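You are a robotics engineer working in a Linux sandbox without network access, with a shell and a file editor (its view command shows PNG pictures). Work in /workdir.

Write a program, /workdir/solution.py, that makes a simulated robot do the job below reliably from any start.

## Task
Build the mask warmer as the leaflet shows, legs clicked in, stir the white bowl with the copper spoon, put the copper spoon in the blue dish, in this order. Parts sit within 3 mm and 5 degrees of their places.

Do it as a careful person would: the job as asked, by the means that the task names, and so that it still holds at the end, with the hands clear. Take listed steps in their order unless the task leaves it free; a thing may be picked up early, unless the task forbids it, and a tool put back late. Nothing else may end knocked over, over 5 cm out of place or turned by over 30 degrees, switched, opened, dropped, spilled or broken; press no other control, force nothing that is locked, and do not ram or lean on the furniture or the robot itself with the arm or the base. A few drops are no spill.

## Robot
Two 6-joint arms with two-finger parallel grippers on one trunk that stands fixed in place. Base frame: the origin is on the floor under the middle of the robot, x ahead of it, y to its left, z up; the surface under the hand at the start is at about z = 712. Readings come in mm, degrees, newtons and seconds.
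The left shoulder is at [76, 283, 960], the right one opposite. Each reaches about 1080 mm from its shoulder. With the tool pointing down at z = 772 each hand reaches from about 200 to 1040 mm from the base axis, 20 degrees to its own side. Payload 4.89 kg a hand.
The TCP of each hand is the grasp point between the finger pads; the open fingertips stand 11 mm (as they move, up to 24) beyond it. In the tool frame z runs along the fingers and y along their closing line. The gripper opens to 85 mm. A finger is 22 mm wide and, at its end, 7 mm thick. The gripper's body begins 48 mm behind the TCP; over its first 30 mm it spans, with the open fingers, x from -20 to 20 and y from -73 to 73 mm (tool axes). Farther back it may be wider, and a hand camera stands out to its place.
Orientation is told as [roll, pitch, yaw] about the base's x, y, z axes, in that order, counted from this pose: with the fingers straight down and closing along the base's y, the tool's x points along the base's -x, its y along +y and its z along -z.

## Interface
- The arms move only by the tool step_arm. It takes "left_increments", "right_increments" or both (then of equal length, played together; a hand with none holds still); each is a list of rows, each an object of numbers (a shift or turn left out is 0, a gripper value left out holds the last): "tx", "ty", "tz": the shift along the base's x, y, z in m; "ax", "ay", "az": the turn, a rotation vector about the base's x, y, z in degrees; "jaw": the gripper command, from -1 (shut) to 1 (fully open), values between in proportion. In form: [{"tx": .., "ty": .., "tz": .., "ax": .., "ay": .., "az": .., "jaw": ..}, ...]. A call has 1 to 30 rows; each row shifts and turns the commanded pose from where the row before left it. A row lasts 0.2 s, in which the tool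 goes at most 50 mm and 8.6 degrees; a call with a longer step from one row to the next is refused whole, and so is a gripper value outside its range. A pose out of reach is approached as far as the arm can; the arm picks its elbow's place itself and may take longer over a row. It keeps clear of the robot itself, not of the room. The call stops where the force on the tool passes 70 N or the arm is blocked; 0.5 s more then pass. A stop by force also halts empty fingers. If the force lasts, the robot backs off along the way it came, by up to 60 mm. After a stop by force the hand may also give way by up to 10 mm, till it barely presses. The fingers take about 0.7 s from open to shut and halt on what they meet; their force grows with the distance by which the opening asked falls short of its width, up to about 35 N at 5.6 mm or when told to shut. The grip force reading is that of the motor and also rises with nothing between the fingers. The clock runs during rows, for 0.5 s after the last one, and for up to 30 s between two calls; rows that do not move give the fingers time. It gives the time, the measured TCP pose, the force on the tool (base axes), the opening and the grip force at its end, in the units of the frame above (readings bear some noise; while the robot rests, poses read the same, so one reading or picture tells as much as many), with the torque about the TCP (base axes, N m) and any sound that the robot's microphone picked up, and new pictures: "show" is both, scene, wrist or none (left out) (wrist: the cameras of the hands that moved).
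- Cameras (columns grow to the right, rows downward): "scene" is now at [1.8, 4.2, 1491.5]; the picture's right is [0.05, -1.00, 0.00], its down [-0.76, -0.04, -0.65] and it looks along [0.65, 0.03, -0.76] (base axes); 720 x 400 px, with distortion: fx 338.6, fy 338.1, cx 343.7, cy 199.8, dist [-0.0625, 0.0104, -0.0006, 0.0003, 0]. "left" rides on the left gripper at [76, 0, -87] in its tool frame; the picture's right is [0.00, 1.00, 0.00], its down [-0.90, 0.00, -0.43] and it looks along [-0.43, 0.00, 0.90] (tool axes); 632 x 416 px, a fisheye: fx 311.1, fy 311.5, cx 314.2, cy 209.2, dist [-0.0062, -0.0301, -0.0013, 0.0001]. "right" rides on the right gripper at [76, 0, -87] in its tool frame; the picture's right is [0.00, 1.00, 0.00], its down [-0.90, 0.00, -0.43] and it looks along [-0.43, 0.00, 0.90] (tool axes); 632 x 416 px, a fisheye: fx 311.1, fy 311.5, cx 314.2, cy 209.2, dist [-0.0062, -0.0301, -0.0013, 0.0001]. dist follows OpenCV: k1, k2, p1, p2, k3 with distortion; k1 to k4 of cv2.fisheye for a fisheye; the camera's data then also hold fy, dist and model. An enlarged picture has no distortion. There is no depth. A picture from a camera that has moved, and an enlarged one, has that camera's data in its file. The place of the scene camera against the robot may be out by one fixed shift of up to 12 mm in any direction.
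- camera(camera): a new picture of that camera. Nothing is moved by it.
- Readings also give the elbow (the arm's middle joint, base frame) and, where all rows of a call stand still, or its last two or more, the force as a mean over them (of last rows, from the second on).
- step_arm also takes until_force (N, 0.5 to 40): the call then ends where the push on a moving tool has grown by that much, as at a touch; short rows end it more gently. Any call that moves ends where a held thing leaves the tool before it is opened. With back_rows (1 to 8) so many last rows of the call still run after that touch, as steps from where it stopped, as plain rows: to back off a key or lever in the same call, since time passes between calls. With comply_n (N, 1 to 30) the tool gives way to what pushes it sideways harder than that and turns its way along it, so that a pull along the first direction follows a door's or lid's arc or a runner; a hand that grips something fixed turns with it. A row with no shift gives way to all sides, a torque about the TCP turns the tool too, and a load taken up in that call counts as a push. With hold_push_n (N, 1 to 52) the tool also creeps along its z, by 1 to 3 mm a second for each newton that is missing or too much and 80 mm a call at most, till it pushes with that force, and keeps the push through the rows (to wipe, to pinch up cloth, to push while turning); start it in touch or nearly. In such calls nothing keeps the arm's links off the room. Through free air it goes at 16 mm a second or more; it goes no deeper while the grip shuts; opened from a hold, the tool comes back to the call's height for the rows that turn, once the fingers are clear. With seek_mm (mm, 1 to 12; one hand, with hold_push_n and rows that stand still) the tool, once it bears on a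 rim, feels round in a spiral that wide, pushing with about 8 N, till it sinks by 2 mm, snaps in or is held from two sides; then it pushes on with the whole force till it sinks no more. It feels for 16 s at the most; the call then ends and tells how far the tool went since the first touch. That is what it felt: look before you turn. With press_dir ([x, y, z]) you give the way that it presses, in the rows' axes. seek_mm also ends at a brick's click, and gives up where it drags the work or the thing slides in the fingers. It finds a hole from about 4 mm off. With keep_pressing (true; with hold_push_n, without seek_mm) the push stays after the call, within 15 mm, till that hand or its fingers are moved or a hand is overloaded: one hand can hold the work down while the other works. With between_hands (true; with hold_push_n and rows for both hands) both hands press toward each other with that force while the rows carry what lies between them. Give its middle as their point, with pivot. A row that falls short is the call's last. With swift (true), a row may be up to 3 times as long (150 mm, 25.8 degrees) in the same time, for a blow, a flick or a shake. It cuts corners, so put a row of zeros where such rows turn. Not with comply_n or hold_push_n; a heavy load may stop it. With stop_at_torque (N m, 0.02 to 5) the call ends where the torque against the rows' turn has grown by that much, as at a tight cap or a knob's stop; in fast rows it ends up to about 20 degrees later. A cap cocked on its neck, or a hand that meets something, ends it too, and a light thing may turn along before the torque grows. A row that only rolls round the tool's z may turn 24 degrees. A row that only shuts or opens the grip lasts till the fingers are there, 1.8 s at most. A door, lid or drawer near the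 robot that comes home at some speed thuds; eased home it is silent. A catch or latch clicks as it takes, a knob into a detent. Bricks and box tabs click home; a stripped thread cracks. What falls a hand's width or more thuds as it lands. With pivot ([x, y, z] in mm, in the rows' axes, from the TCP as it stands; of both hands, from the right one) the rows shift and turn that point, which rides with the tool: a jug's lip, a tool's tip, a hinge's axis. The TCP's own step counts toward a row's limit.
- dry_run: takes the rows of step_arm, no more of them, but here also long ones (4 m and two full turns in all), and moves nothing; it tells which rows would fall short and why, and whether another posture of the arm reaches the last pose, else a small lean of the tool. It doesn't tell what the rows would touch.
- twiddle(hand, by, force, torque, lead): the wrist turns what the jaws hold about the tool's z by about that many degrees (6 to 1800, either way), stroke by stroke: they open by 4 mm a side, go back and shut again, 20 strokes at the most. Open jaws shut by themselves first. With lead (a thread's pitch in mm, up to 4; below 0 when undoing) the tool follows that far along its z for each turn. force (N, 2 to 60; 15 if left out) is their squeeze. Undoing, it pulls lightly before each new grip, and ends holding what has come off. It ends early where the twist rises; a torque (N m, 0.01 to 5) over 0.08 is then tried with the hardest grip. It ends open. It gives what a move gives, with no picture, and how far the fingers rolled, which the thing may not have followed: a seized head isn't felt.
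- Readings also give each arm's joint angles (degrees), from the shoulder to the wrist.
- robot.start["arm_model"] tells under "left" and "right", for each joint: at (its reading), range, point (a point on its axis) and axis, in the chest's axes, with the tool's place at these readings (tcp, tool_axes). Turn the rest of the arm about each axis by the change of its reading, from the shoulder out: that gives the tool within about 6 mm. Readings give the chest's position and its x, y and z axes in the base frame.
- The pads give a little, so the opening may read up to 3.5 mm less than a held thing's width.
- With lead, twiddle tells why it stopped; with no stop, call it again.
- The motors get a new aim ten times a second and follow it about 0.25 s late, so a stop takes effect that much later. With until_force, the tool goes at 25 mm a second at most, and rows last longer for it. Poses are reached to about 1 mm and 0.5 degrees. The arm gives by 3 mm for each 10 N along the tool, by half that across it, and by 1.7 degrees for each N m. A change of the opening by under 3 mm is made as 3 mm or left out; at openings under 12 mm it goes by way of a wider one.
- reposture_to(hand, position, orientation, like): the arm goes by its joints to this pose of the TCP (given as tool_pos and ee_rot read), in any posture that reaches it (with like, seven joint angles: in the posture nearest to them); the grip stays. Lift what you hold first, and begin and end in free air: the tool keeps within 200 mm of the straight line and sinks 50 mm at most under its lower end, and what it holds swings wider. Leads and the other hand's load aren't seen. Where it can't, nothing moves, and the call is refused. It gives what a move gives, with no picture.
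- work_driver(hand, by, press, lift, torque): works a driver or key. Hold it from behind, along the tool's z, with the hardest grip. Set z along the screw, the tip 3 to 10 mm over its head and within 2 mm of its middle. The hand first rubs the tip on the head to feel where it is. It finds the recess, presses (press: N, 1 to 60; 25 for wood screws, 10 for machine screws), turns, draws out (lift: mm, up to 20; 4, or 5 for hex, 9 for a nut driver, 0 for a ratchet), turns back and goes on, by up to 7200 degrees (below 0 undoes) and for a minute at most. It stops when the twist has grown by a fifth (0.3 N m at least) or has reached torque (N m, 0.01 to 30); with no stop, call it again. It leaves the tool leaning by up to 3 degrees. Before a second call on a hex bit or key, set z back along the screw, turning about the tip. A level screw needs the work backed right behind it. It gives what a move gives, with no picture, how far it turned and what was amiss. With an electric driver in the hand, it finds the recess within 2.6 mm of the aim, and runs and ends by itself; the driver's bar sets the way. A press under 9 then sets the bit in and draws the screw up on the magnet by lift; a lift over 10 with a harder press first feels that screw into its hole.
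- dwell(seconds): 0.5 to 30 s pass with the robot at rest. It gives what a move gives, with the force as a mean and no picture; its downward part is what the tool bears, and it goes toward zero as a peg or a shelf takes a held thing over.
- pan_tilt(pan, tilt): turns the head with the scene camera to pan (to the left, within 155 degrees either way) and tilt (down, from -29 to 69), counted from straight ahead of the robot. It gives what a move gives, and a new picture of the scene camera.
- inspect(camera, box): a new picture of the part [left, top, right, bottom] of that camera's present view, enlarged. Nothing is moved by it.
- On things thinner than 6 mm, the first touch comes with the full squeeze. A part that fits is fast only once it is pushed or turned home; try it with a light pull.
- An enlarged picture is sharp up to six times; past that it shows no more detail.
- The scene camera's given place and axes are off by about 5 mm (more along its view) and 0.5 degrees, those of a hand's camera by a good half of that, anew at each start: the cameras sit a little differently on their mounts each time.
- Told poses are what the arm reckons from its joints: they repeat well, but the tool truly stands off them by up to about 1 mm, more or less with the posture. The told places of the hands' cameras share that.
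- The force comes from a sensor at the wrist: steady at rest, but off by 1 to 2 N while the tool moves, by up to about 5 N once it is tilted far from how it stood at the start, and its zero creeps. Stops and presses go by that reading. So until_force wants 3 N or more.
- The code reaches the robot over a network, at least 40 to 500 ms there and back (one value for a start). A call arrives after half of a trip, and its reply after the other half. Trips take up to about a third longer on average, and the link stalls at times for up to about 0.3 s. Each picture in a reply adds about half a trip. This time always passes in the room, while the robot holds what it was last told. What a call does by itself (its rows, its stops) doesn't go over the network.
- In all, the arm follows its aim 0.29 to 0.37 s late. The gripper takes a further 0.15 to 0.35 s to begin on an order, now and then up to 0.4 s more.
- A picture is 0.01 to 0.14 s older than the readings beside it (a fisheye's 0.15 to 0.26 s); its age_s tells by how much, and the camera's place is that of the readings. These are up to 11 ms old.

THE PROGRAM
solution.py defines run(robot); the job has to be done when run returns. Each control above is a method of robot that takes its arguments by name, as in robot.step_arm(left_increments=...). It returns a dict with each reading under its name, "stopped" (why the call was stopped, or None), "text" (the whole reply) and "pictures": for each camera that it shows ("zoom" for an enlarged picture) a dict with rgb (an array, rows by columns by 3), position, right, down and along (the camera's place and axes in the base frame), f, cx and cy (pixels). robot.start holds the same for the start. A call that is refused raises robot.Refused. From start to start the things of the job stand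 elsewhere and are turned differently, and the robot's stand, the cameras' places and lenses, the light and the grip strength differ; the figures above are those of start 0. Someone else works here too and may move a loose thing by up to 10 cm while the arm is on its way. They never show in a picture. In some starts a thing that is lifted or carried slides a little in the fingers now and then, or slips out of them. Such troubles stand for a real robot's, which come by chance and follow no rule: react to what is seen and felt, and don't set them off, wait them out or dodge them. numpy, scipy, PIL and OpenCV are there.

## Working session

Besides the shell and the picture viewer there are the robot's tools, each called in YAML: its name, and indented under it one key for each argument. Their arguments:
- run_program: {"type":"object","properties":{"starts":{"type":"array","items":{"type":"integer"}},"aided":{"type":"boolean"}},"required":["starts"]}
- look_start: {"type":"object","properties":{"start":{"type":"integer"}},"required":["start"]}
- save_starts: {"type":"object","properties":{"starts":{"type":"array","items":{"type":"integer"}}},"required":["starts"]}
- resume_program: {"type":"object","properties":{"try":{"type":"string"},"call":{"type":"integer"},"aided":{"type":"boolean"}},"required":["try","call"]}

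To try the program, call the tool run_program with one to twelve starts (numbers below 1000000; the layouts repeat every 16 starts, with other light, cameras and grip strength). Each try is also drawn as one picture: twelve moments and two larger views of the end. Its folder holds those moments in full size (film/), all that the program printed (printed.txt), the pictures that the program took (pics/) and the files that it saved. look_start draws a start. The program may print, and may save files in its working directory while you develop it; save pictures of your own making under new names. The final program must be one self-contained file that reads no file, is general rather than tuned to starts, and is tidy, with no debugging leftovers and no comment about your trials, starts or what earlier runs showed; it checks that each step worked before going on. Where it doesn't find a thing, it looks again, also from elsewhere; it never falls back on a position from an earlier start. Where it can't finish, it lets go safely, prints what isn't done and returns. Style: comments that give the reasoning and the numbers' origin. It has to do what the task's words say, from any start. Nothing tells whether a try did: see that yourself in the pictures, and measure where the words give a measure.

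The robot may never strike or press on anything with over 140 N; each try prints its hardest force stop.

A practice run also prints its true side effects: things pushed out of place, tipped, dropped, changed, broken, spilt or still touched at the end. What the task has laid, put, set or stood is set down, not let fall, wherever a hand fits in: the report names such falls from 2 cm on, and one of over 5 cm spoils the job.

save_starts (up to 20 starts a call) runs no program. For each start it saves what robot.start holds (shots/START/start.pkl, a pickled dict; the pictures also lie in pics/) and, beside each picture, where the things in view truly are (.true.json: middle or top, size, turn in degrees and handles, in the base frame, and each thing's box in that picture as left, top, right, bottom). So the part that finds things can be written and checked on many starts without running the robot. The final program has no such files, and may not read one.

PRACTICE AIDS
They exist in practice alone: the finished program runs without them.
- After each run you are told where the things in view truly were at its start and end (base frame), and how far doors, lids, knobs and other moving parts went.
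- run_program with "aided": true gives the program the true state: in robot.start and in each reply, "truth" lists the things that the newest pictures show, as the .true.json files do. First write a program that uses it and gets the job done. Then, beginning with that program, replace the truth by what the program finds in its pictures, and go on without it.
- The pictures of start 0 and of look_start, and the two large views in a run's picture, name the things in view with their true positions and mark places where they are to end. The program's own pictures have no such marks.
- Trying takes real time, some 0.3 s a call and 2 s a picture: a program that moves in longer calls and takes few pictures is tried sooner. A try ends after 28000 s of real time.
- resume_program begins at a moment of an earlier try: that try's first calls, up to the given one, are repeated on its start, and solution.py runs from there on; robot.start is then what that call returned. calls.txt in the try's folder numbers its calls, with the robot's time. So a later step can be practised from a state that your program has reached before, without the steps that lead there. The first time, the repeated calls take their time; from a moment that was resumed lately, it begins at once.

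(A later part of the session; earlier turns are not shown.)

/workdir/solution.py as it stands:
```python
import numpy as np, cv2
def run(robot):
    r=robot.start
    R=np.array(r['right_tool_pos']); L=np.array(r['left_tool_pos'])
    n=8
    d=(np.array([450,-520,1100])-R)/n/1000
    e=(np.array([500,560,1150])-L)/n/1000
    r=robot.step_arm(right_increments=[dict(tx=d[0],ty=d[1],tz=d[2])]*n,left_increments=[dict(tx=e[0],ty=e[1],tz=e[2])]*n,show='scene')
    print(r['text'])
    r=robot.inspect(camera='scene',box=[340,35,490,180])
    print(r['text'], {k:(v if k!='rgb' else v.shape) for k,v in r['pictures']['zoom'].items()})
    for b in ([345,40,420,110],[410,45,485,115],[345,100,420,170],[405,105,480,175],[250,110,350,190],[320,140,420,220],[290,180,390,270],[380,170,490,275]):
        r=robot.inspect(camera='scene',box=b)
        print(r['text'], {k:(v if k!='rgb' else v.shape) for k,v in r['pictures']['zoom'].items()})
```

run_program:
  starts: [0]

```text
start 0: the program ran to its end; ended at 3 s after 10 calls; force stops 0; side effects: none; picture: runs/002_start0/film.png
truly, at the start (base frame, mm): red candle cup middle [580.0, -33.0, 727.0], turned 127.0 degrees; beeswax candle middle [462.0, -5.0, 732.0], turned 83.0 degrees; warming plate middle [963.0, 151.0, 721.0], turned 45.0 degrees; white bowl middle [645.0, -150.0, 744.0], turned -42.0 degrees; brass leg middle [901.0, 318.0, 765.0], turned -69.0 degrees; brass leg middle [854.0, 300.0, 765.0], turned -69.0 degrees; brass leg middle [808.0, 282.0, 765.0], turned -69.0 degrees; brass leg middle [761.0, 264.0, 765.0], turned -69.0 degrees; copper spoon middle [648.0, 102.0, 720.0], turned 61.0 degrees; blue dish top [537.0, -240.0, 715.0], turned -39.0 degrees; blue dish middle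 [537.0, -240.0, 719.0], turned -39.0 degrees; flat oil bottle middle [512.0, -389.0, 721.0], turned -55.0 degrees; leaflet middle [995.0, -173.0, 845.0], turned -120.0 degrees; warmer base middle [768.0, -4.0, 722.0], turned -135.0 degrees; wrapped shea bar middle [446.0, -333.0, 722.0], turned -127.0 degrees; second window handle middle [803.0, -652.0, 1077.0], turned to 0.0 degrees (shut 0.0, open 90.0)
truly, at the end (base frame, mm): red candle cup middle [580.0, -33.0, 727.0], turned 127.0 degrees; beeswax candle middle [462.0, -5.0, 732.0], turned 83.0 degrees; warming plate middle [963.0, 151.0, 721.0], turned 45.0 degrees; white bowl middle [645.0, -150.0, 744.0], turned -42.0 degrees; brass leg middle [901.0, 318.0, 765.0], turned -69.0 degrees; brass leg middle [854.0, 300.0, 765.0], turned -69.0 degrees; brass leg middle [808.0, 282.0, 765.0], turned -69.0 degrees; brass leg middle [761.0, 264.0, 765.0], turned -69.0 degrees; copper spoon middle [648.0, 102.0, 720.0], turned 61.0 degrees; blue dish top [537.0, -240.0, 715.0], turned -39.0 degrees; second window handle middle [803.0, -652.0, 1077.0], turned to 0.0 degrees (shut 0.0, open 90.0); pink gift box left front ear middle [407.0, -535.0, 713.0], turned to -0.0 degrees (shut 90.0, open 0.0); flat oil bottle middle [512.0, -389.0, 721.0], turned -55.0 degrees; pink gift box inner wall middle [366.0, -420.0, 713.0], turned to 0.0 degrees (shut 90.0, open 0.0); pink gift box wall top middle [347.0, -439.0, 713.0], turned to -0.0 degrees (shut 90.0, open 0.0); pink gift box front wall middle [328.0, -458.0, 713.0], turned to -0.0 degrees (shut 90.0, open 0.0)
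truly, parts that move: second window handle turns from 0 (shut) to 90 (open) degrees: 0 at the start, 0 to 0 on the way, 0 at the end; pink gift box left front ear turns from 90 (shut) to 0 (open) degrees: -0 at the start, -0 to -0 on the way, -0 at the end; pink gift box inner wall turns from 90 (shut) to 0 (open) degrees: 0 at the start, 0 to 0 on the way, 0 at the end; pink gift box wall top turns from 90 (shut) to 0 (open) degrees: -0 at the start, -0 to -0 on the way, -0 at the end; pink gift box front wall turns from 90 (shut) to 0 (open) degrees: -0 at the start, -0 to -0 on the way, -0 at the end
), 'f': 904.0, 'cx': 164.6, 'cy': 451.5, 'age_s': 0.048, 'rgb': (399, 720, 3)}
5.52 times; it has an f, cx and cy of its own {'position': array([   1.8,    4.2, 1491.5]), 'right': array([ 0.0483, -0.9988,  0.    ]), 'down': array([-0.7555, -0.0365, -0.6542]), 'along': array([ 0.6534,  0.0316, -0.7564]), 'f': 1867.7, 'cx': 142.7, 'cy': 896.5, 'age_s': 0.024, 'rgb': (399, 720, 3)}
5.45 times; it has an f, cx and cy of its own {'position': array([   1.9,    4.2, 1491.5]), 'right': array([ 0.0483, -0.9988,  0.    ]), 'down': array([-0.7555, -0.0365, -0.6541]), 'along': array([ 0.6534,  0.0316, -0.7564]), 'f': 1846.6, 'cx': -216.0, 'cy': 864.5, 'age_s': 0.034, 'rgb': (399, 720, 3)}
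5.62 times; it has an f, cx and cy of its own {'position': array([   1.8,    4.3, 1491.5]), 'right': array([ 0.0483, -0.9988,  0.    ]), 'down': array([-0.7555, -0.0366, -0.6541]), 'along': array([ 0.6534,  0.0316, -0.7564]), 'f': 1903.8, 'cx': 140.0, 'cy': 566.3, 'age_s': 0.044, 'rgb': (399, 720, 3)}
5.59 times; it has an f, cx and cy of its own {'position': array([   1.8,    4.2, 1491.5]), 'right': array([ 0.0483, -0.9988,  0.    ]), 'down': array([-0.7555, -0.0366, -0.6541]), 'along': array([ 0.6534,  0.0316, -0.7564]), 'f': 1891.6, 'cx': -197.8, 'cy': 537.7, 'age_s': 0.03, 'rgb': (399, 720, 3)}
4.93 times; it has an f, cx and cy of its own {'position': array([   1.9,    4.2, 1491.5]), 'right': array([ 0.0483, -0.9988,  0.    ]), 'down': array([-0.7555, -0.0366, -0.6541]), 'along': array([ 0.6534,  0.0316, -0.7564]), 'f': 1668.9, 'cx': 577.3, 'cy': 446.8, 'age_s': 0.03, 'rgb': (399, 720, 3)}
4.95 times; it has an f, cx and cy of its own {'position': array([   1.8,    4.2, 1491.5]), 'right': array([ 0.0483, -0.9988,  0.    ]), 'down': array([-0.7555, -0.0366, -0.6541]), 'along': array([ 0.6534,  0.0316, -0.7564]), 'f': 1676.4, 'cx': 228.8, 'cy': 297.8, 'age_s': 0.04, 'rgb': (399, 720, 3)}
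4.40 times; it has an f, cx and cy of its own {'position': array([   1.9,    4.2, 1491.5]), 'right': array([ 0.0483, -0.9988,  0.    ]), 'down': array([-0.7555, -0.0366, -0.6541]), 'along': array([ 0.6534,  0.0316, -0.7564]), 'f': 1491.5, 'cx': 376.5, 'cy': 87.4, 'age_s': 0.037, 'rgb': (399, 720, 3)}
3.74 times; it has an f, cx and cy of its own {'position': array([   1.9,    4.2, 1491.5]), 'right': array([ 0.0484, -0.9988,  0.    ]), 'down': array([-0.7555, -0.0366, -0.6541]), 'along': array([ 0.6534,  0.0316, -0.7564]), 'f': 1265.9, 'cx': 14.4, 'cy': 112.6, 'age_s': 0.037, 'rgb': (399, 720, 3)}
```

View /tmp/mont0.png

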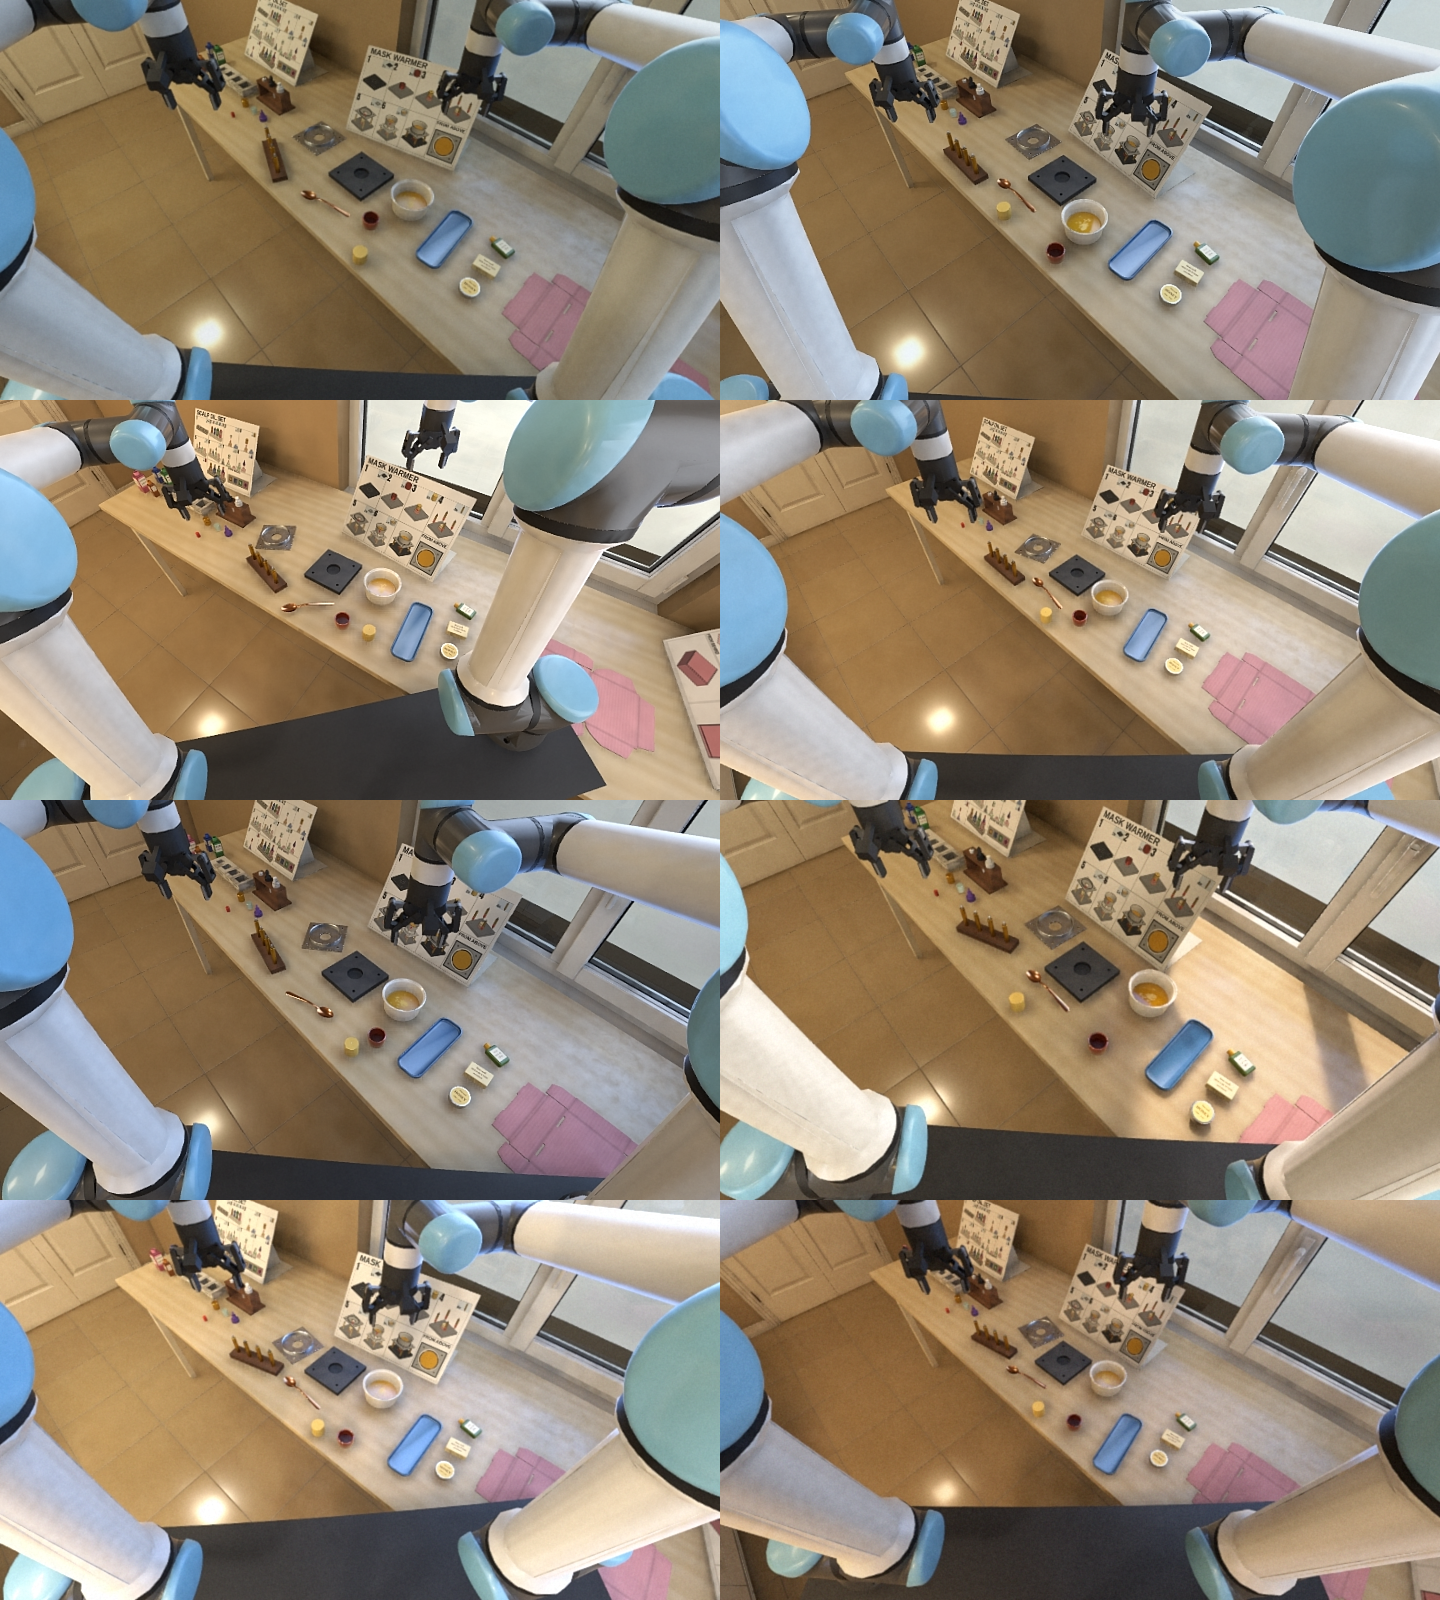

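```bash
cd /workdir; ls runs/002_start0 runs/002_start0/pics; cat runs/002_start0/calls.txt; head -30 runs/002_start0/printed.txt | cut -c1-300; python3 -c "
import cv2,numpy as np,glob
f=sorted(glob.glob('runs/002_start0/pics/*zoom*.png')); print(f)
a=[cv2.imread(x) for x in f]
cv2.imwrite('/tmp/a.png',np.vstack([np.hstack(a[1:3]),np.hstack(a[3:5])]))
cv2.imwrite('/tmp/b.png',np.vstack([np.hstack(a[5:7]),np.hstack(a[7:9])]))
"
```

```text
runs/002_start0:
calls.txt
film
film.png
pics
printed.txt
solution.py

runs/002_start0/pics:
000_left.json
000_left.png
000_right.json
000_right.png
000_scene.json
000_scene.png
001_scene.json
001_scene.png
002_zoom.json
002_zoom.png
003_zoom.json
003_zoom.png
004_zoom.json
004_zoom.png
005_zoom.json
005_zoom.png
006_zoom.json
006_zoom.png
007_zoom.json
007_zoom.png
008_zoom.json
008_zoom.png
009_zoom.json
009_zoom.png
010_zoom.json
010_zoom.png
1 2.3 s step_arm
2 2.4 s inspect
3 2.5 s inspect
4 2.6 s inspect
5 2.7 s inspect
6 2.8 s inspect
7 2.9 s inspect
8 3.0 s inspect
9 3.2 s inspect
10 3.3 s inspect
time_s: 2.3
left_tool_pos: [499.9, 560.6, 1150.1]
left_ee_rot: [-0.2, -0.1, 0.0]
left_ft_force: [-0.2, -0.5, -0.3]
left_torque: [0.09, -0.04, -0.01]
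left_grip_width: 85.2
left_grip_force: 0.1
left_joint angles: [-34.7, -6.8, 0.0, 95.3, 88.5, 89.7, -34.7]
left_elbow: [23.1, 386.0, 1382.0]
right_tool_pos: [449.8, -519.8, 1099.1]
right_ee_rot: [0.2, -0.2, 0.2]
right_ft_force: [0.4, -0.1, -0.6]
right_torque: [0.01, 0.05, -0.01]
right_grip_width: 85.2
right_grip_force: 0.1
right_joint angles: [-34.0, -15.3, 0.0, 109.5, 94.2, 89.7, -34.2]
right_elbow: [-28.9, -350.9, 1370.0]
left joints allow a turn about the tool's z of: [140.0, -210.0]
right joints allow a turn about the tool's z of: [210.0, -140.0]
chest position: [-0.1, -0.1, 959.9]
chest axes: [[1.0, 0.0, -0.0001], [0.0, 1.0, 0.0], [0.0001, 0.0, 1.0]]
head pan, tilt: [2.8, 49.1]
2.67 times; it has an f, cx and cy of its own {'position': array([   1.8,    4.3, 1491.5]), 'right': array([ 0.0483, -0.9988,  0.    ]), 'down': array([-0.7555, -0.0365, -0.6541]), 'along': array([ 0.6534,  0.0316, -0.7564]), 'f': 904.0, 'cx': 164.6, 'cy': 451.5, 'age_s': 0.048, 'rgb': (399, 720, 3)
5.52 times; it has an f, cx and cy of its own {'position': array([   1.8,    4.2, 1491.5]), 'right': array([ 0.0483, -0.9988,  0.    ]), 'down': array([-0.7555, -0.0365, -0.6542]), 'along': array([ 0.6534,  0.0316, -0.7564]), 'f': 1867.7, 'cx': 142.7, 'cy': 896.5, 'age_s': 0.024, 'rgb': (399, 720, 3
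5.45 times; it has an f, cx and cy of its own {'position': array([   1.9,    4.2, 1491.5]), 'right': array([ 0.0483, -0.9988,  0.    ]), 'down': array([-0.7555, -0.0365, -0.6541]), 'along': array([ 0.6534,  0.0316, -0.7564]), 'f': 1846.6, 'cx': -216.0, 'cy': 864.5, 'age_s': 0.034, 'rgb': (399, 720, 
5.62 times; it has an f, cx and cy of its own {'position': array([   1.8,    4.3, 1491.5]), 'right': array([ 0.0483, -0.9988,  0.    ]), 'down': array([-0.7555, -0.0366, -0.6541]), 'along': array([ 0.6534,  0.0316, -0.7564]), 'f': 1903.8, 'cx': 140.0, 'cy': 566.3, 'age_s': 0.044, 'rgb': (399, 720, 3
5.59 times; it has an f, cx and cy of its own {'position': array([   1.8,    4.2, 1491.5]), 'right': array([ 0.0483, -0.9988,  0.    ]), 'down': array([-0.7555, -0.0366, -0.6541]), 'along': array([ 0.6534,  0.0316, -0.7564]), 'f': 1891.6, 'cx': -197.8, 'cy': 537.7, 'age_s': 0.03, 'rgb': (399, 720, 3
4.93 times; it has an f, cx and cy of its own {'position': array([   1.9,    4.2, 1491.5]), 'right': array([ 0.0483, -0.9988,  0.    ]), 'down': array([-0.7555, -0.0366, -0.6541]), 'along': array([ 0.6534,  0.0316, -0.7564]), 'f': 1668.9, 'cx': 577.3, 'cy': 446.8, 'age_s': 0.03, 'rgb': (399, 720, 3)
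4.95 times; it has an f, cx and cy of its own {'position': array([   1.8,    4.2, 1491.5]), 'right': array([ 0.0483, -0.9988,  0.    ]), 'down': array([-0.7555, -0.0366, -0.6541]), 'along': array([ 0.6534,  0.0316, -0.7564]), 'f': 1676.4, 'cx': 228.8, 'cy': 297.8, 'age_s': 0.04, 'rgb': (399, 720, 3)
4.40 times; it has an f, cx and cy of its own {'position': array([   1.9,    4.2, 1491.5]), 'right': array([ 0.0483, -0.9988,  0.    ]), 'down': array([-0.7555, -0.0366, -0.6541]), 'along': array([ 0.6534,  0.0316, -0.7564]), 'f': 1491.5, 'cx': 376.5, 'cy': 87.4, 'age_s': 0.037, 'rgb': (399, 720, 3)
['runs/002_start0/pics/002_zoom.png', 'runs/002_start0/pics/003_zoom.png', 'runs/002_start0/pics/004_zoom.png', 'runs/002_start0/pics/005_zoom.png', 'runs/002_start0/pics/006_zoom.png', 'runs/002_start0/pics/007_zoom.png', 'runs/002_start0/pics/008_zoom.png', 'runs/002_start0/pics/009_zoom.png', 'runs/002_start0/pics/010_zoom.png']
```

View /tmp/a.png

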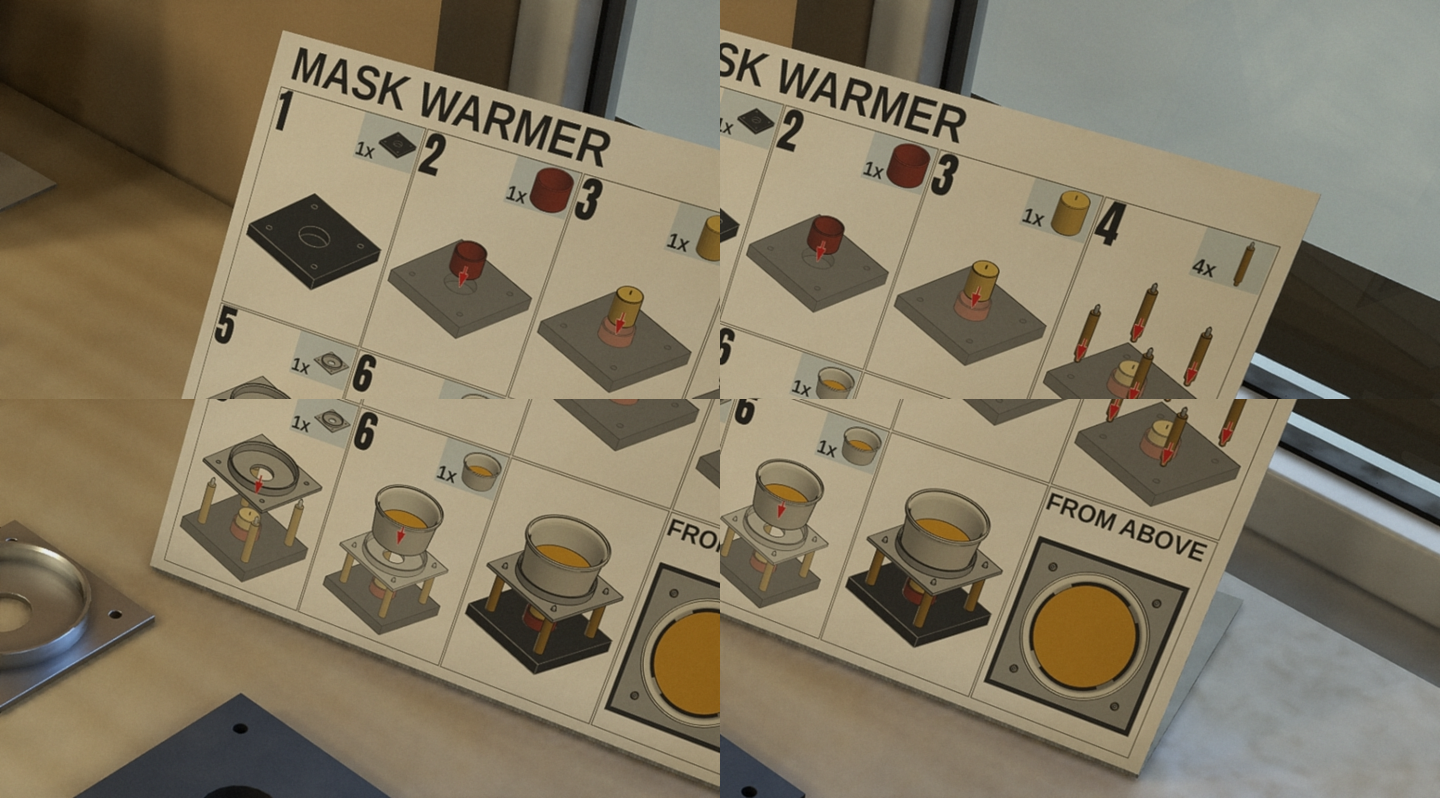

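View /tmp/b.png

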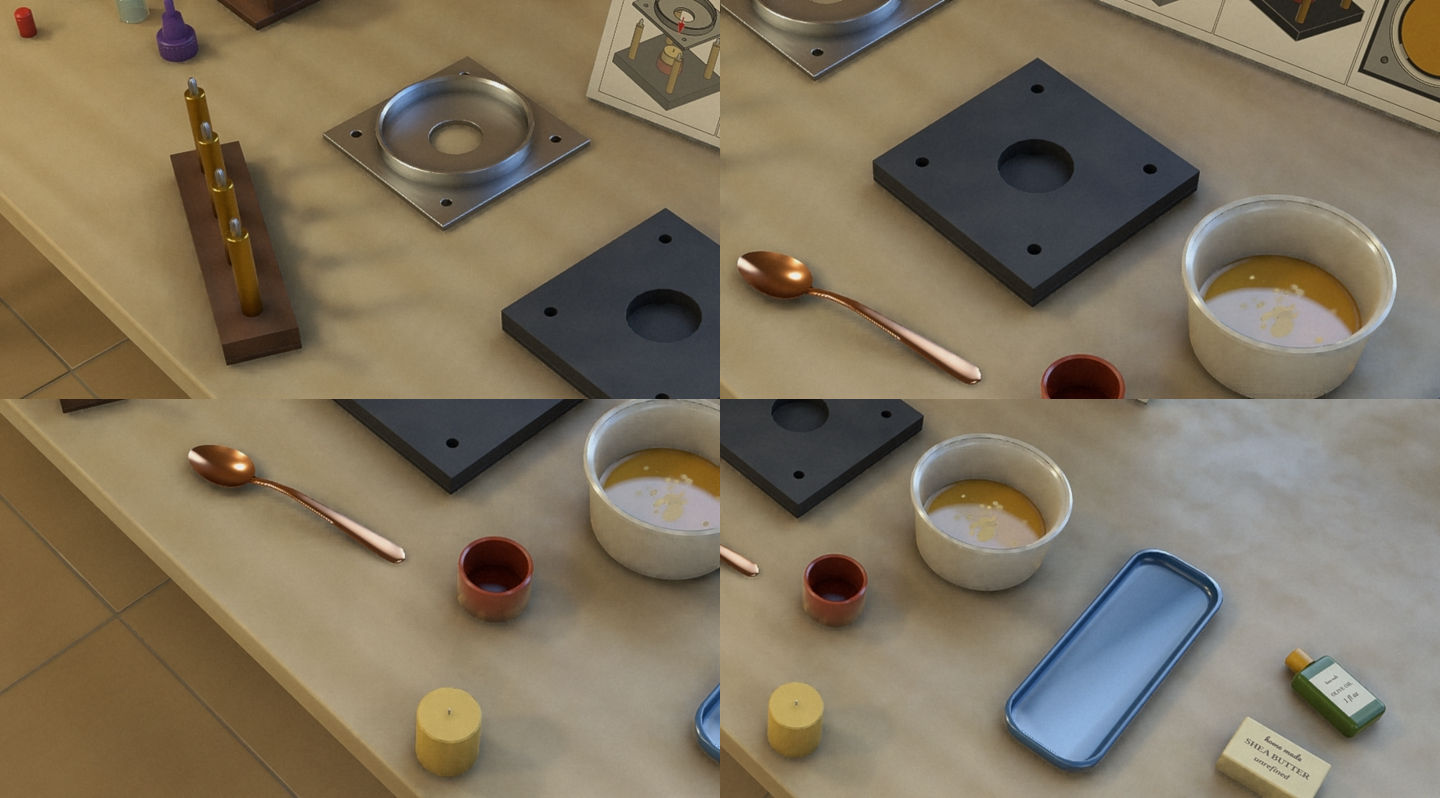

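```bash
mkdir -p /workdir/dev; cd /workdir/dev; cat > lib0.py <<'E'
import numpy as np, cv2, pickle, time
from scipy.spatial.transform import Rotation as Rot
DOWN=np.diag([-1.,1,-1])
def rz(a): return Rot.from_euler('z',a,degrees=True).as_matrix()
def ry(a): return Rot.from_euler('y',a,degrees=True).as_matrix()
def rx(a): return Rot.from_euler('x',a,degrees=True).as_matrix()
def tool(yaw,lean=0):
    # lean>0: fingers point toward the camera's side (camera rises and looks more straight down)
    return rz(yaw)@ry(lean)@DOWN
class Arm:
    def __init__(s,robot,hand='left',r=None):
        s.robot=robot; s.h=hand; s.r=r or robot.start
    @property
    def p(s): return np.array(s.r[s.h+'_tool_pos'],float)
    @property
    def R(s): return Rot.from_euler('xyz',s.r[s.h+'_ee_rot'],degrees=True).as_matrix()@DOWN
    @property
    def F(s): return np.array(s.r[s.h+'_ft_force'],float)
    @property
    def w(s): return s.r[s.h+'_grip_width']
    def say(s,tag=''):
        r=s.r;h=s.h
        extra=[l for l in r['text'].split('\n') if not l.startswith(('left','right','time_s','chest','head pan')) and 'truth' not in l[:8]]
        print(f"{tag} t={r['time_s']} p={r[h+'_tool_pos']} rot={r[h+'_ee_rot']} F={r[h+'_ft_force']} T={r[h+'_torque']} w={s.w} g={r[h+'_grip_force']} stop={r['stopped']} {extra}")
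    def rows(s,rows,**k):
        for i in range(0,len(rows),30):
            s.r=s.robot.step_arm(**{s.h+'_increments':rows[i:i+30]},**k)
        return s.r
    def go(s,p=None,R=None,step=35,turn=7,jaw=None,**k):
        p=s.p if p is None else np.array(p,float); R=s.R if R is None else R
        d=p-s.p; w=Rot.from_matrix(R@s.R.T).as_rotvec(degrees=True)
        n=int(max(1,np.ceil(np.linalg.norm(d)/step),np.ceil(np.linalg.norm(w)/turn)))
        row=dict(zip(['tx','ty','tz','ax','ay','az'],map(float,np.r_[d/n/1000,w/n])))
        if jaw is not None: row['jaw']=jaw/42.5-1
        return s.rows([row]*n,**k)
    def jaw(s,w): return s.rows([{'jaw':w/42.5-1}])
    def pic(s,box=None,cam=None):
        cam=cam or s.h
        if box is None: r=s.robot.camera(camera=cam); c=r['pictures'][cam]
        else: r=s.robot.inspect(camera=cam,box=[int(b) for b in box]); c=r['pictures']['zoom']
        s.truth=r.get('truth')
        return c
def project(c,P):
    Q=(np.asarray(P,float)-c['position'])@np.array([c['right'],c['down'],c['along']]).T
    x,y,z=Q[...,0],Q[...,1],Q[...,2]
    m=c.get('model')
    if m=='fisheye':
        r=np.hypot(x,y)+1e-9; t=np.arctan2(r,z); k=c['dist']
        td=t*(1+k[0]*t**2+k[1]*t**4+k[2]*t**6+k[3]*t**8); a,b=x/r*td,y/r*td
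    else:
        a,b=x/z,y/z
        if m=='radial':
            k1,k2,p1,p2,k3=c['dist']; r2=a*a+b*b; g=1+k1*r2+k2*r2**2+k3*r2**3
            a,b=a*g+2*p1*a*b+p2*(r2+2*a*a),b*g+p1*(r2+2*b*b)+2*p2*a*b
    return np.stack([c['f']*a+c['cx'],c.get('fy',c['f'])*b+c['cy']],-1)
E
cat > kin.py <<'E'
import numpy as np,pickle
from scipy.spatial.transform import Rotation as Rot
from scipy.optimize import least_squares
from lib0 import *
d=pickle.load(open('/workdir/shots/0/start.pkl','rb'))
def fk(m,q):
    R=np.eye(3);t=np.zeros(3);pts=[]
    for a,p,q0,qq in zip(m['axis'],m['point'],m['at'],q):
        a=np.array(a);p=np.array(p)
        pts.append(R@p+t)
        if not a.any(): continue
        Q=Rot.from_rotvec(a/np.linalg.norm(a)*np.radians(qq-q0)).as_matrix()
        t=t+R@(p-Q@p);R=R@Q
    return R@np.array(m['tcp'])+t+[0,0,960],R@np.array(m['tool_axes']).T,np.array(pts)+[0,0,960]
if __name__=='__main__':
    for h in ('left','right'):
        m=d['arm_model'][h]
        print(fk(m,[0,0,0,90,90,90,0]))
    for s in range(6):
        e=pickle.load(open(f'/workdir/shots/{s}/start.pkl','rb'))
        for h in ('left','right'):
            R=Rot.from_euler('xyz',e[h+'_ee_rot'],degrees=True).as_matrix()@DOWN
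            c=e['pictures'][h]
            print(s,h,(R.T@(c['position']-np.array(e[h+'_tool_pos']))).round(1),(R.T@c['along']).round(4),(R.T@c['right']).round(4),c['f'],c['fy'],c['cx'],c['cy'],c['dist'])
        c=e['pictures']['scene'];print(c['position'],c['f'],c['cx'],c['cy'],c['rgb'].shape)
E
python3 kin.py
cat > e1.py <<'E'
def run(robot):
    a=Arm(robot); a.say('start')
    b=Arm(robot,'right'); b.go([450,-520,1100]); a.r=b.r
    B=np.array([768,-4,732.])
    def look(P,yaw,lean,dist,half=75,full=True):
        R=tool(yaw,lean); cam=R@np.array([76,0,-87.]); al=R@np.array([-.43,0,.903])
        p=np.array(P)-al*dist-cam
        a.go(p,R); a.say(f'want {p.round(1)}')
        c=a.pic(); u=project(c,P); h=half*311/dist
        z=a.pic([u[0]-h*1.5,u[1]-h,u[0]+h*1.5,u[1]+h]); print(z['f'],z['cx'],z['cy'],z['along'],c['along'],z['rgb'].shape,u,h)
    a.go([650,100,950])
    look(B,0,0,260,90)
    look(B,-60,0,260,90)
    look(B,60,0,260,90)
    look([963,151,720],0,0,280,90)
    look([830,291,770],-50,-15,260,70)
    look([648,102,720],-30,0,250,80)
    look([648,102,720],-30,-25,330,70)
    look([645,-150,750],-30,0,260,80)
    look([520,-20,730],0,0,250,70)
    look([537,-240,715],-30,0,260,90)
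E
cat lib0.py e1.py > ../solution.py
```

```text
(array([ 551.97639919,  285.95827883, 1142.84192463]), array([[-1.00000007e+00,  4.87110815e-05, -2.06155003e-04],
       [ 4.90866645e-05,  1.00000089e+00,  6.97887757e-05],
       [ 2.05768265e-04,  6.98687350e-05, -1.00000087e+00]]), array([[  60.        ,  420.        ,  960.        ],
       [  60.04216824,  282.00997057,  960.        ],
       [  60.04216824,  282.00997057,  960.        ],
       [  60.03390975,  412.98611454, 1385.0173404 ],
       [ 452.03316729,  412.9645305 , 1384.97705551],
       [ 451.98537691,  285.96367335, 1384.97706889],
       [ 552.04832914,  285.96361697, 1284.94204707]]))
(array([ 551.9573029 , -286.01816042, 1142.95375891]), array([[-1.00000289e+00, -3.08783786e-05, -2.20960770e-05],
       [-3.10867872e-05,  1.00000269e+00, -7.29912110e-05],
       [ 2.14084038e-05, -7.46007034e-05, -1.00000029e+00]]), array([[  60.        , -420.        ,  960.        ],
       [  59.97721312, -282.02246748,  960.        ],
       [  59.97721312, -282.02246748,  960.        ],
       [  60.00977366, -413.05216628, 1384.9978082 ],
       [ 451.95317482, -413.04228397, 1384.98400359],
       [ 452.02394818, -286.00144411, 1384.98405634],
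       [ 551.96087603, -286.05041946, 1285.05379039]]))
0 left [ 76.    0.1 -87.6] [-4.312e-01  8.000e-04  9.022e-01] [ 6.e-04  1.e+00 -5.e-04] 311.1 311.5 314.2 209.2 [-0.0062 -0.0301 -0.0013  0.0001]
0 right [ 76.9  -0.2 -87.7] [-4.302e-01 -5.000e-04  9.028e-01] [-0.0011  1.      0.    ] 311.1 311.5 314.2 209.2 [-0.0062 -0.0301 -0.0013  0.0001]
[   1.8    4.2 1491.5] 338.6 343.7 199.8 (400, 720, 3)
1 left [ 77.3   0.1 -87.1] [-0.4307  0.0016  0.9025] [ 3.0e-04  1.0e+00 -1.6e-03] 311.1 311.5 314.2 209.2 [-0.0062 -0.0301 -0.0013  0.0001]
1 right [ 75.5  -0.1 -87.8] [-0.4295  0.0019  0.9031] [ 7.0e-04  1.0e+00 -1.8e-03] 311.1 311.5 314.2 209.2 [-0.0062 -0.0301 -0.0013  0.0001]
[   3.6    3.4 1494.1] 362.1 343.7 199.8 (400, 720, 3)
2 left [ 76.    0.4 -87.4] [-4.303e-01 -1.000e-04  9.027e-01] [-4.e-04  1.e+00 -1.e-04] 311.1 311.5 314.2 209.2 [-0.0062 -0.0301 -0.0013  0.0001]
2 right [ 77.1  -0.1 -87.8] [-4.298e-01 -2.000e-04  9.030e-01] [-3.e-04  1.e+00  1.e-04] 311.1 311.5 314.2 209.2 [-0.0062 -0.0301 -0.0013  0.0001]
[  -5.6  -16.9 1484.2] 285.6 343.7 199.8 (400, 720, 3)
3 left [ 76.2   0.1 -87.2] [-4.300e-01  4.000e-04  9.029e-01] [ 1.e-04  1.e+00 -4.e-04] 311.1 311.5 314.2 209.2 [-0.0062 -0.0301 -0.0013  0.0001]
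3 right [ 76.7   0.4 -87.7] [-4.298e-01  6.000e-04  9.029e-01] [ 0.e+00  1.e+00 -6.e-04] 311.1 311.5 314.2 209.2 [-0.0062 -0.0301 -0.0013  0.0001]
[ 2.1000e+00 -2.0000e-01  1.4918e+03] 295.5 343.7 199.8 (400, 720, 3)
4 left [ 76.3  -0.2 -87.5] [-0.4293  0.0012  0.9031] [-2.0e-04  1.0e+00 -1.3e-03] 311.1 311.5 314.2 209.2 [-0.0062 -0.0301 -0.0013  0.0001]
4 right [ 77.2  -0.1 -87.3] [-0.4284  0.0013  0.9036] [ 6.0e-04  1.0e+00 -1.2e-03] 311.1 311.5 314.2 209.2 [-0.0062 -0.0301 -0.0013  0.0001]
[5.00e-01 7.00e+00 1.49e+03] 340.0 343.7 199.8 (400, 720, 3)
5 left [ 76.   -0.1 -87.5] [-0.4316 -0.0012  0.902 ] [2.0e-04 1.0e+00 1.5e-03] 311.1 311.5 314.2 209.2 [-0.0062 -0.0301 -0.0013  0.0001]
5 right [ 76.3   0.4 -87.6] [-4.305e-01 -9.000e-04  9.026e-01] [2.e-04 1.e+00 1.e-03] 311.1 311.5 314.2 209.2 [-0.0062 -0.0301 -0.0013  0.0001]
[  -5.3    5.  1482.6] 350.1 343.7 199.8 (400, 720, 3)
```

run_program:
  starts: [0]

```text
start 0: the program ran to its end; ended at 31 s after 32 calls; force stops 0; side effects: none; picture: runs/003_start0/film.png
truly, at the start (base frame, mm): red candle cup middle [580.0, -33.0, 727.0], turned 127.0 degrees; beeswax candle middle [462.0, -5.0, 732.0], turned 83.0 degrees; warming plate middle [963.0, 151.0, 721.0], turned 45.0 degrees; white bowl middle [645.0, -150.0, 744.0], turned -42.0 degrees; brass leg middle [901.0, 318.0, 765.0], turned -69.0 degrees; brass leg middle [854.0, 300.0, 765.0], turned -69.0 degrees; brass leg middle [808.0, 282.0, 765.0], turned -69.0 degrees; brass leg middle [761.0, 264.0, 765.0], turned -69.0 degrees; copper spoon middle [648.0, 102.0, 720.0], turned 61.0 degrees; blue dish top [537.0, -240.0, 715.0], turned -39.0 degrees; blue dish middle [537.0, -240.0, 719.0], turned -39.0 degrees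; flat oil bottle middle [512.0, -389.0, 721.0], turned -55.0 degrees; leaflet middle [995.0, -173.0, 845.0], turned -120.0 degrees; warmer base middle [768.0, -4.0, 722.0], turned -135.0 degrees; wrapped shea bar middle [446.0, -333.0, 722.0], turned -127.0 degrees; second window handle middle [803.0, -652.0, 1077.0], turned to 0.0 degrees (shut 0.0, open 90.0)
truly, at the end (base frame, mm): red candle cup middle [580.0, -33.0, 727.0], turned 127.0 degrees; beeswax candle middle [462.0, -5.0, 732.0], turned 83.0 degrees; warming plate middle [963.0, 151.0, 721.0], turned 45.0 degrees; white bowl middle [645.0, -150.0, 744.0], turned -42.0 degrees; brass leg middle [901.0, 318.0, 765.0], turned -69.0 degrees; copper spoon middle [648.0, 102.0, 720.0], turned 61.0 degrees; blue dish top [537.0, -240.0, 715.0], turned -39.0 degrees; blue dish middle [537.0, -240.0, 719.0], turned -39.0 degrees; wrapped shea bar middle [446.0, -333.0, 722.0], turned -127.0 degrees; honey tin middle [383.0, -276.0, 722.0], turned -135.0 degrees; flat oil bottle middle [512.0, -389.0, 721.0], turned -55.0 degrees; pink gift box inner wall middle [366.0, -420.0, 713.0], turned to 0.0 degrees (shut 90.0, open 0.0); pink gift box wall top middle [347.0, -439.0, 713.0], turned to -0.0 degrees (shut 90.0, open 0.0); pink gift box front wall middle [328.0, -458.0, 713.0], turned to -0.0 degrees (shut 90.0, open 0.0); pink gift box right front ear middle [251.0, -379.0, 713.0], turned to -0.0 degrees (shut 90.0, open 0.0); pink gift box left front ear middle [407.0, -535.0, 713.0], turned to -0.0 degrees (shut 90.0, open 0.0)
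truly, parts that move: second window handle turns from 0 (shut) to 90 (open) degrees: 0 at the start, 0 to 0 on the way, 0 at the end; pink gift box left front ear turns from 90 (shut) to 0 (open) degrees: -0 at the start, -0 to -0 on the way, -0 at the end; pink gift box inner wall turns from 90 (shut) to 0 (open) degrees: 0 at the start, 0 to 0 on the way, 0 at the end; pink gift box wall top turns from 90 (shut) to 0 (open) degrees: -0 at the start, -0 to -0 on the way, -0 at the end; pink gift box front wall turns from 90 (shut) to 0 (open) degrees: -0 at the start, -0 to -0 on the way, -0 at the end; pink gift box right front ear turns from 90 (shut) to 0 (open) degrees: -0 at the start, -0 to -0 on the way, -0 at the end
227 208.91129661] 107.65384615384616
want [750.1  27.  879.8] t=9.7 p=[750.2, 27.0, 880.0] rot=[-0.3, -0.1, -60.2] F=[-0.1, -0.5, -0.4] T=[0.09, -0.02, 0.0] w=85.2 g=0.1 stop=None []
521.8 317.6 318.4 [ 0.2125 -0.376  -0.9019] [ 0.2121 -0.3762 -0.9019] (632, 632, 3) [314.22924472 208.54512453] 107.65384615384616
want [750.1 -35.  879.8] t=14.2 p=[750.8, -33.9, 880.2] rot=[0.2, 0.0, 60.2] F=[0.0, -0.3, 0.3] T=[0.04, 0.01, -0.01] w=85.2 g=0.0 stop=None []
521.4 317.6 321.6 [ 0.2113  0.3754 -0.9024] [ 0.2112  0.3756 -0.9024] (632, 632, 3) [313.54924442 206.82419055] 107.65384615384616
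want [918.6 151.  885.8] t=16.9 p=[917.8, 150.1, 886.3] rot=[-0.3, 0.0, -0.1] F=[-0.4, -0.4, -0.6] T=[0.05, -0.06, 0.0] w=85.2 g=0.1 stop=None []
576.2 313.9 316.4 [ 0.4314 -0.0039 -0.9021] [ 0.4314 -0.0046 -0.9021] (632, 632, 3) [315.50197956 209.48093946] 99.96428571428571
want [783.2 346.8 903.5] t=19.3 p=[783.5, 346.8, 902.3] rot=[0.2, -15.2, -50.0] F=[0.5, -0.2, -0.9] T=[0.01, 0.05, 0.0] w=85.2 g=0.1 stop=None []
714.8 322.1 317.7 [ 0.4221 -0.4965 -0.7585] [ 0.4223 -0.4971 -0.7579] (632, 632, 3) [312.58602997 209.10849199] 83.73076923076923
want [620.7 117.8 858.8] t=22.0 p=[620.3, 117.5, 859.0] rot=[0.0, 0.0, -29.7] F=[0.2, -0.2, -0.2] T=[0.04, 0.04, 0.01] w=85.2 g=0.0 stop=None []
578.5 317.5 317.4 [ 0.3728 -0.214  -0.9029] [ 0.3733 -0.2133 -0.9028] (632, 632, 3) [314.06509714 209.15046705] 99.52
want [519.1 176.4 883.4] t=23.9 p=[518.6, 176.5, 883.9] rot=[0.0, -25.1, -30.1] F=[0.5, 0.5, -0.5] T=[-0.08, 0.04, -0.04] w=85.2 g=0.0 stop=None []
941.8 320.0 319.6 [ 0.668  -0.3868 -0.6358] [ 0.6683 -0.387  -0.6353] (632, 632, 3) [313.77009535 208.29807444] 65.96969696969697
want [ 614.  -132.1  897.8] t=26.8 p=[614.4, -132.6, 897.2] rot=[0.3, 0.2, -30.2] F=[0.3, -0.2, -0.5] T=[0.03, 0.05, 0.01] w=85.2 g=0.1 stop=None []
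609.5 317.6 317.6 [ 0.3731 -0.2116 -0.9034] [ 0.3727 -0.2108 -0.9037] (632, 632, 3) [313.86099668 208.82971141] 95.6923076923077
want [488.5 -20.  868.8] t=28.7 p=[488.5, -19.8, 869.0] rot=[-0.5, -0.2, 0.3] F=[0.3, 0.0, -0.7] T=[0.02, 0.04, 0.0] w=85.2 g=0.1 stop=None []
684.3 315.0 320.2 [ 0.4331 -0.0046 -0.9014] [ 0.4339 -0.0052 -0.901 ] (632, 632, 3) [314.68489033 208.03539582] 87.08
want [ 506.  -222.1  862.8] t=30.7 p=[505.2, -223.0, 862.7] rot=[0.4, 0.4, -30.3] F=[0.2, 0.8, -0.3] T=[-0.12, 0.03, 0.0] w=85.2 g=0.1 stop=None []
522.2 317.6 314.2 [ 0.37   -0.2108 -0.9048] [ 0.3697 -0.2099 -0.9051] (632, 632, 3) [314.13219024 210.4078641 ] 107.65384615384616
```

```bash
cd /workdir; head -8 runs/003_start0/printed.txt; ls runs/003_start0/pics | tr '\n' ' '; cat > dev/mont.py <<'E'
import cv2,numpy as np,sys
# usage: mont.py out cols width files...
out,cols,w=sys.argv[1],int(sys.argv[2]),int(sys.argv[3])
a=[]
for f in sys.argv[4:]:
    im=cv2.imread(f); im=cv2.resize(im,(w,int(im.shape[0]*w/im.shape[1])),interpolation=cv2.INTER_AREA)
    cv2.putText(im,f.split('/')[-1][:-4],(4,14),0,.5,(0,255,0),1); a.append(im)
rows=[]
for i in range(0,len(a),cols):
    r=a[i:i+cols]; h=max(x.shape[0] for x in r)
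    r=[np.pad(x,((0,h-x.shape[0]),(0,0),(0,0))) for x in r]+[np.zeros((h,w,3),np.uint8)]*(cols-len(r))
    rows.append(np.hstack(r))
cv2.imwrite(out,np.vstack(rows))
E
P=runs/003_start0/pics; python3 dev/mont.py /tmp/a.png 3 632 $(ls $P/*zoom.png | sed -n '1p;4p;5p;6p;7p;8p'); python3 dev/mont.py /tmp/b.png 2 632 $(ls $P/*left.png | sed -n '2p;5p;6p;10p')
```

```text
start t=0.0 p=[567.1, 345.9, 1113.4] rot=[-0.1, 0.0, 0.0] F=[0.0, 0.0, 0.0] T=[0.0, 0.0, 0.0] w=85.2 g=0.0 stop=None []
want [732.2  -4.  879.8] t=7.0 p=[732.5, -3.6, 879.7] rot=[0.0, 0.1, 0.0] F=[-0.3, 0.0, 0.0] T=[-0.01, -0.03, 0.01] w=85.2 g=0.1 stop=None []
522.4 320.0 317.3 [ 4.298e-01 -1.000e-04 -9.029e-01] [ 4.292e-01  4.000e-04 -9.032e-01] (632, 632, 3) [313.46621227 208.91129661] 107.65384615384616
want [750.1  27.  879.8] t=9.7 p=[750.2, 27.0, 880.0] rot=[-0.3, -0.1, -60.2] F=[-0.1, -0.5, -0.4] T=[0.09, -0.02, 0.0] w=85.2 g=0.1 stop=None []
521.8 317.6 318.4 [ 0.2125 -0.376  -0.9019] [ 0.2121 -0.3762 -0.9019] (632, 632, 3) [314.22924472 208.54512453] 107.65384615384616
want [750.1 -35.  879.8] t=14.2 p=[750.8, -33.9, 880.2] rot=[0.2, 0.0, 60.2] F=[0.0, -0.3, 0.3] T=[0.04, 0.01, -0.01] w=85.2 g=0.0 stop=None []
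521.4 317.6 321.6 [ 0.2113  0.3754 -0.9024] [ 0.2112  0.3756 -0.9024] (632, 632, 3) [313.54924442 206.82419055] 107.65384615384616
want [918.6 151.  885.8] t=16.9 p=[917.8, 150.1, 886.3] rot=[-0.3, 0.0, -0.1] F=[-0.4, -0.4, -0.6] T=[0.05, -0.06, 0.0] w=85.2 g=0.1 stop=None []
000_left.json 000_left.png 000_right.json 000_right.png 000_scene.json 000_scene.png 005_left.json 005_left.png 006_zoom.json 006_zoom.png 008_left.json 008_left.png 009_zoom.json 009_zoom.png 012_left.json 012_left.png 013_zoom.json 013_zoom.png 015_left.json 015_left.png 016_zoom.json 016_zoom.png 019_left.json 019_left.png 020_zoom.json 020_zoom.png 022_left.json 022_left.png 023_zoom.json 023_zoom.png 025_left.json 025_left.png 026_zoom.json 026_zoom.png 029_left.json 029_left.png 030_zoom.json 030_zoom.png 032_left.json 032_left.png 033_zoom.json 033_zoom.png 035_left.json 035_left.png 036_zoom.json 036_zoom.png 
```

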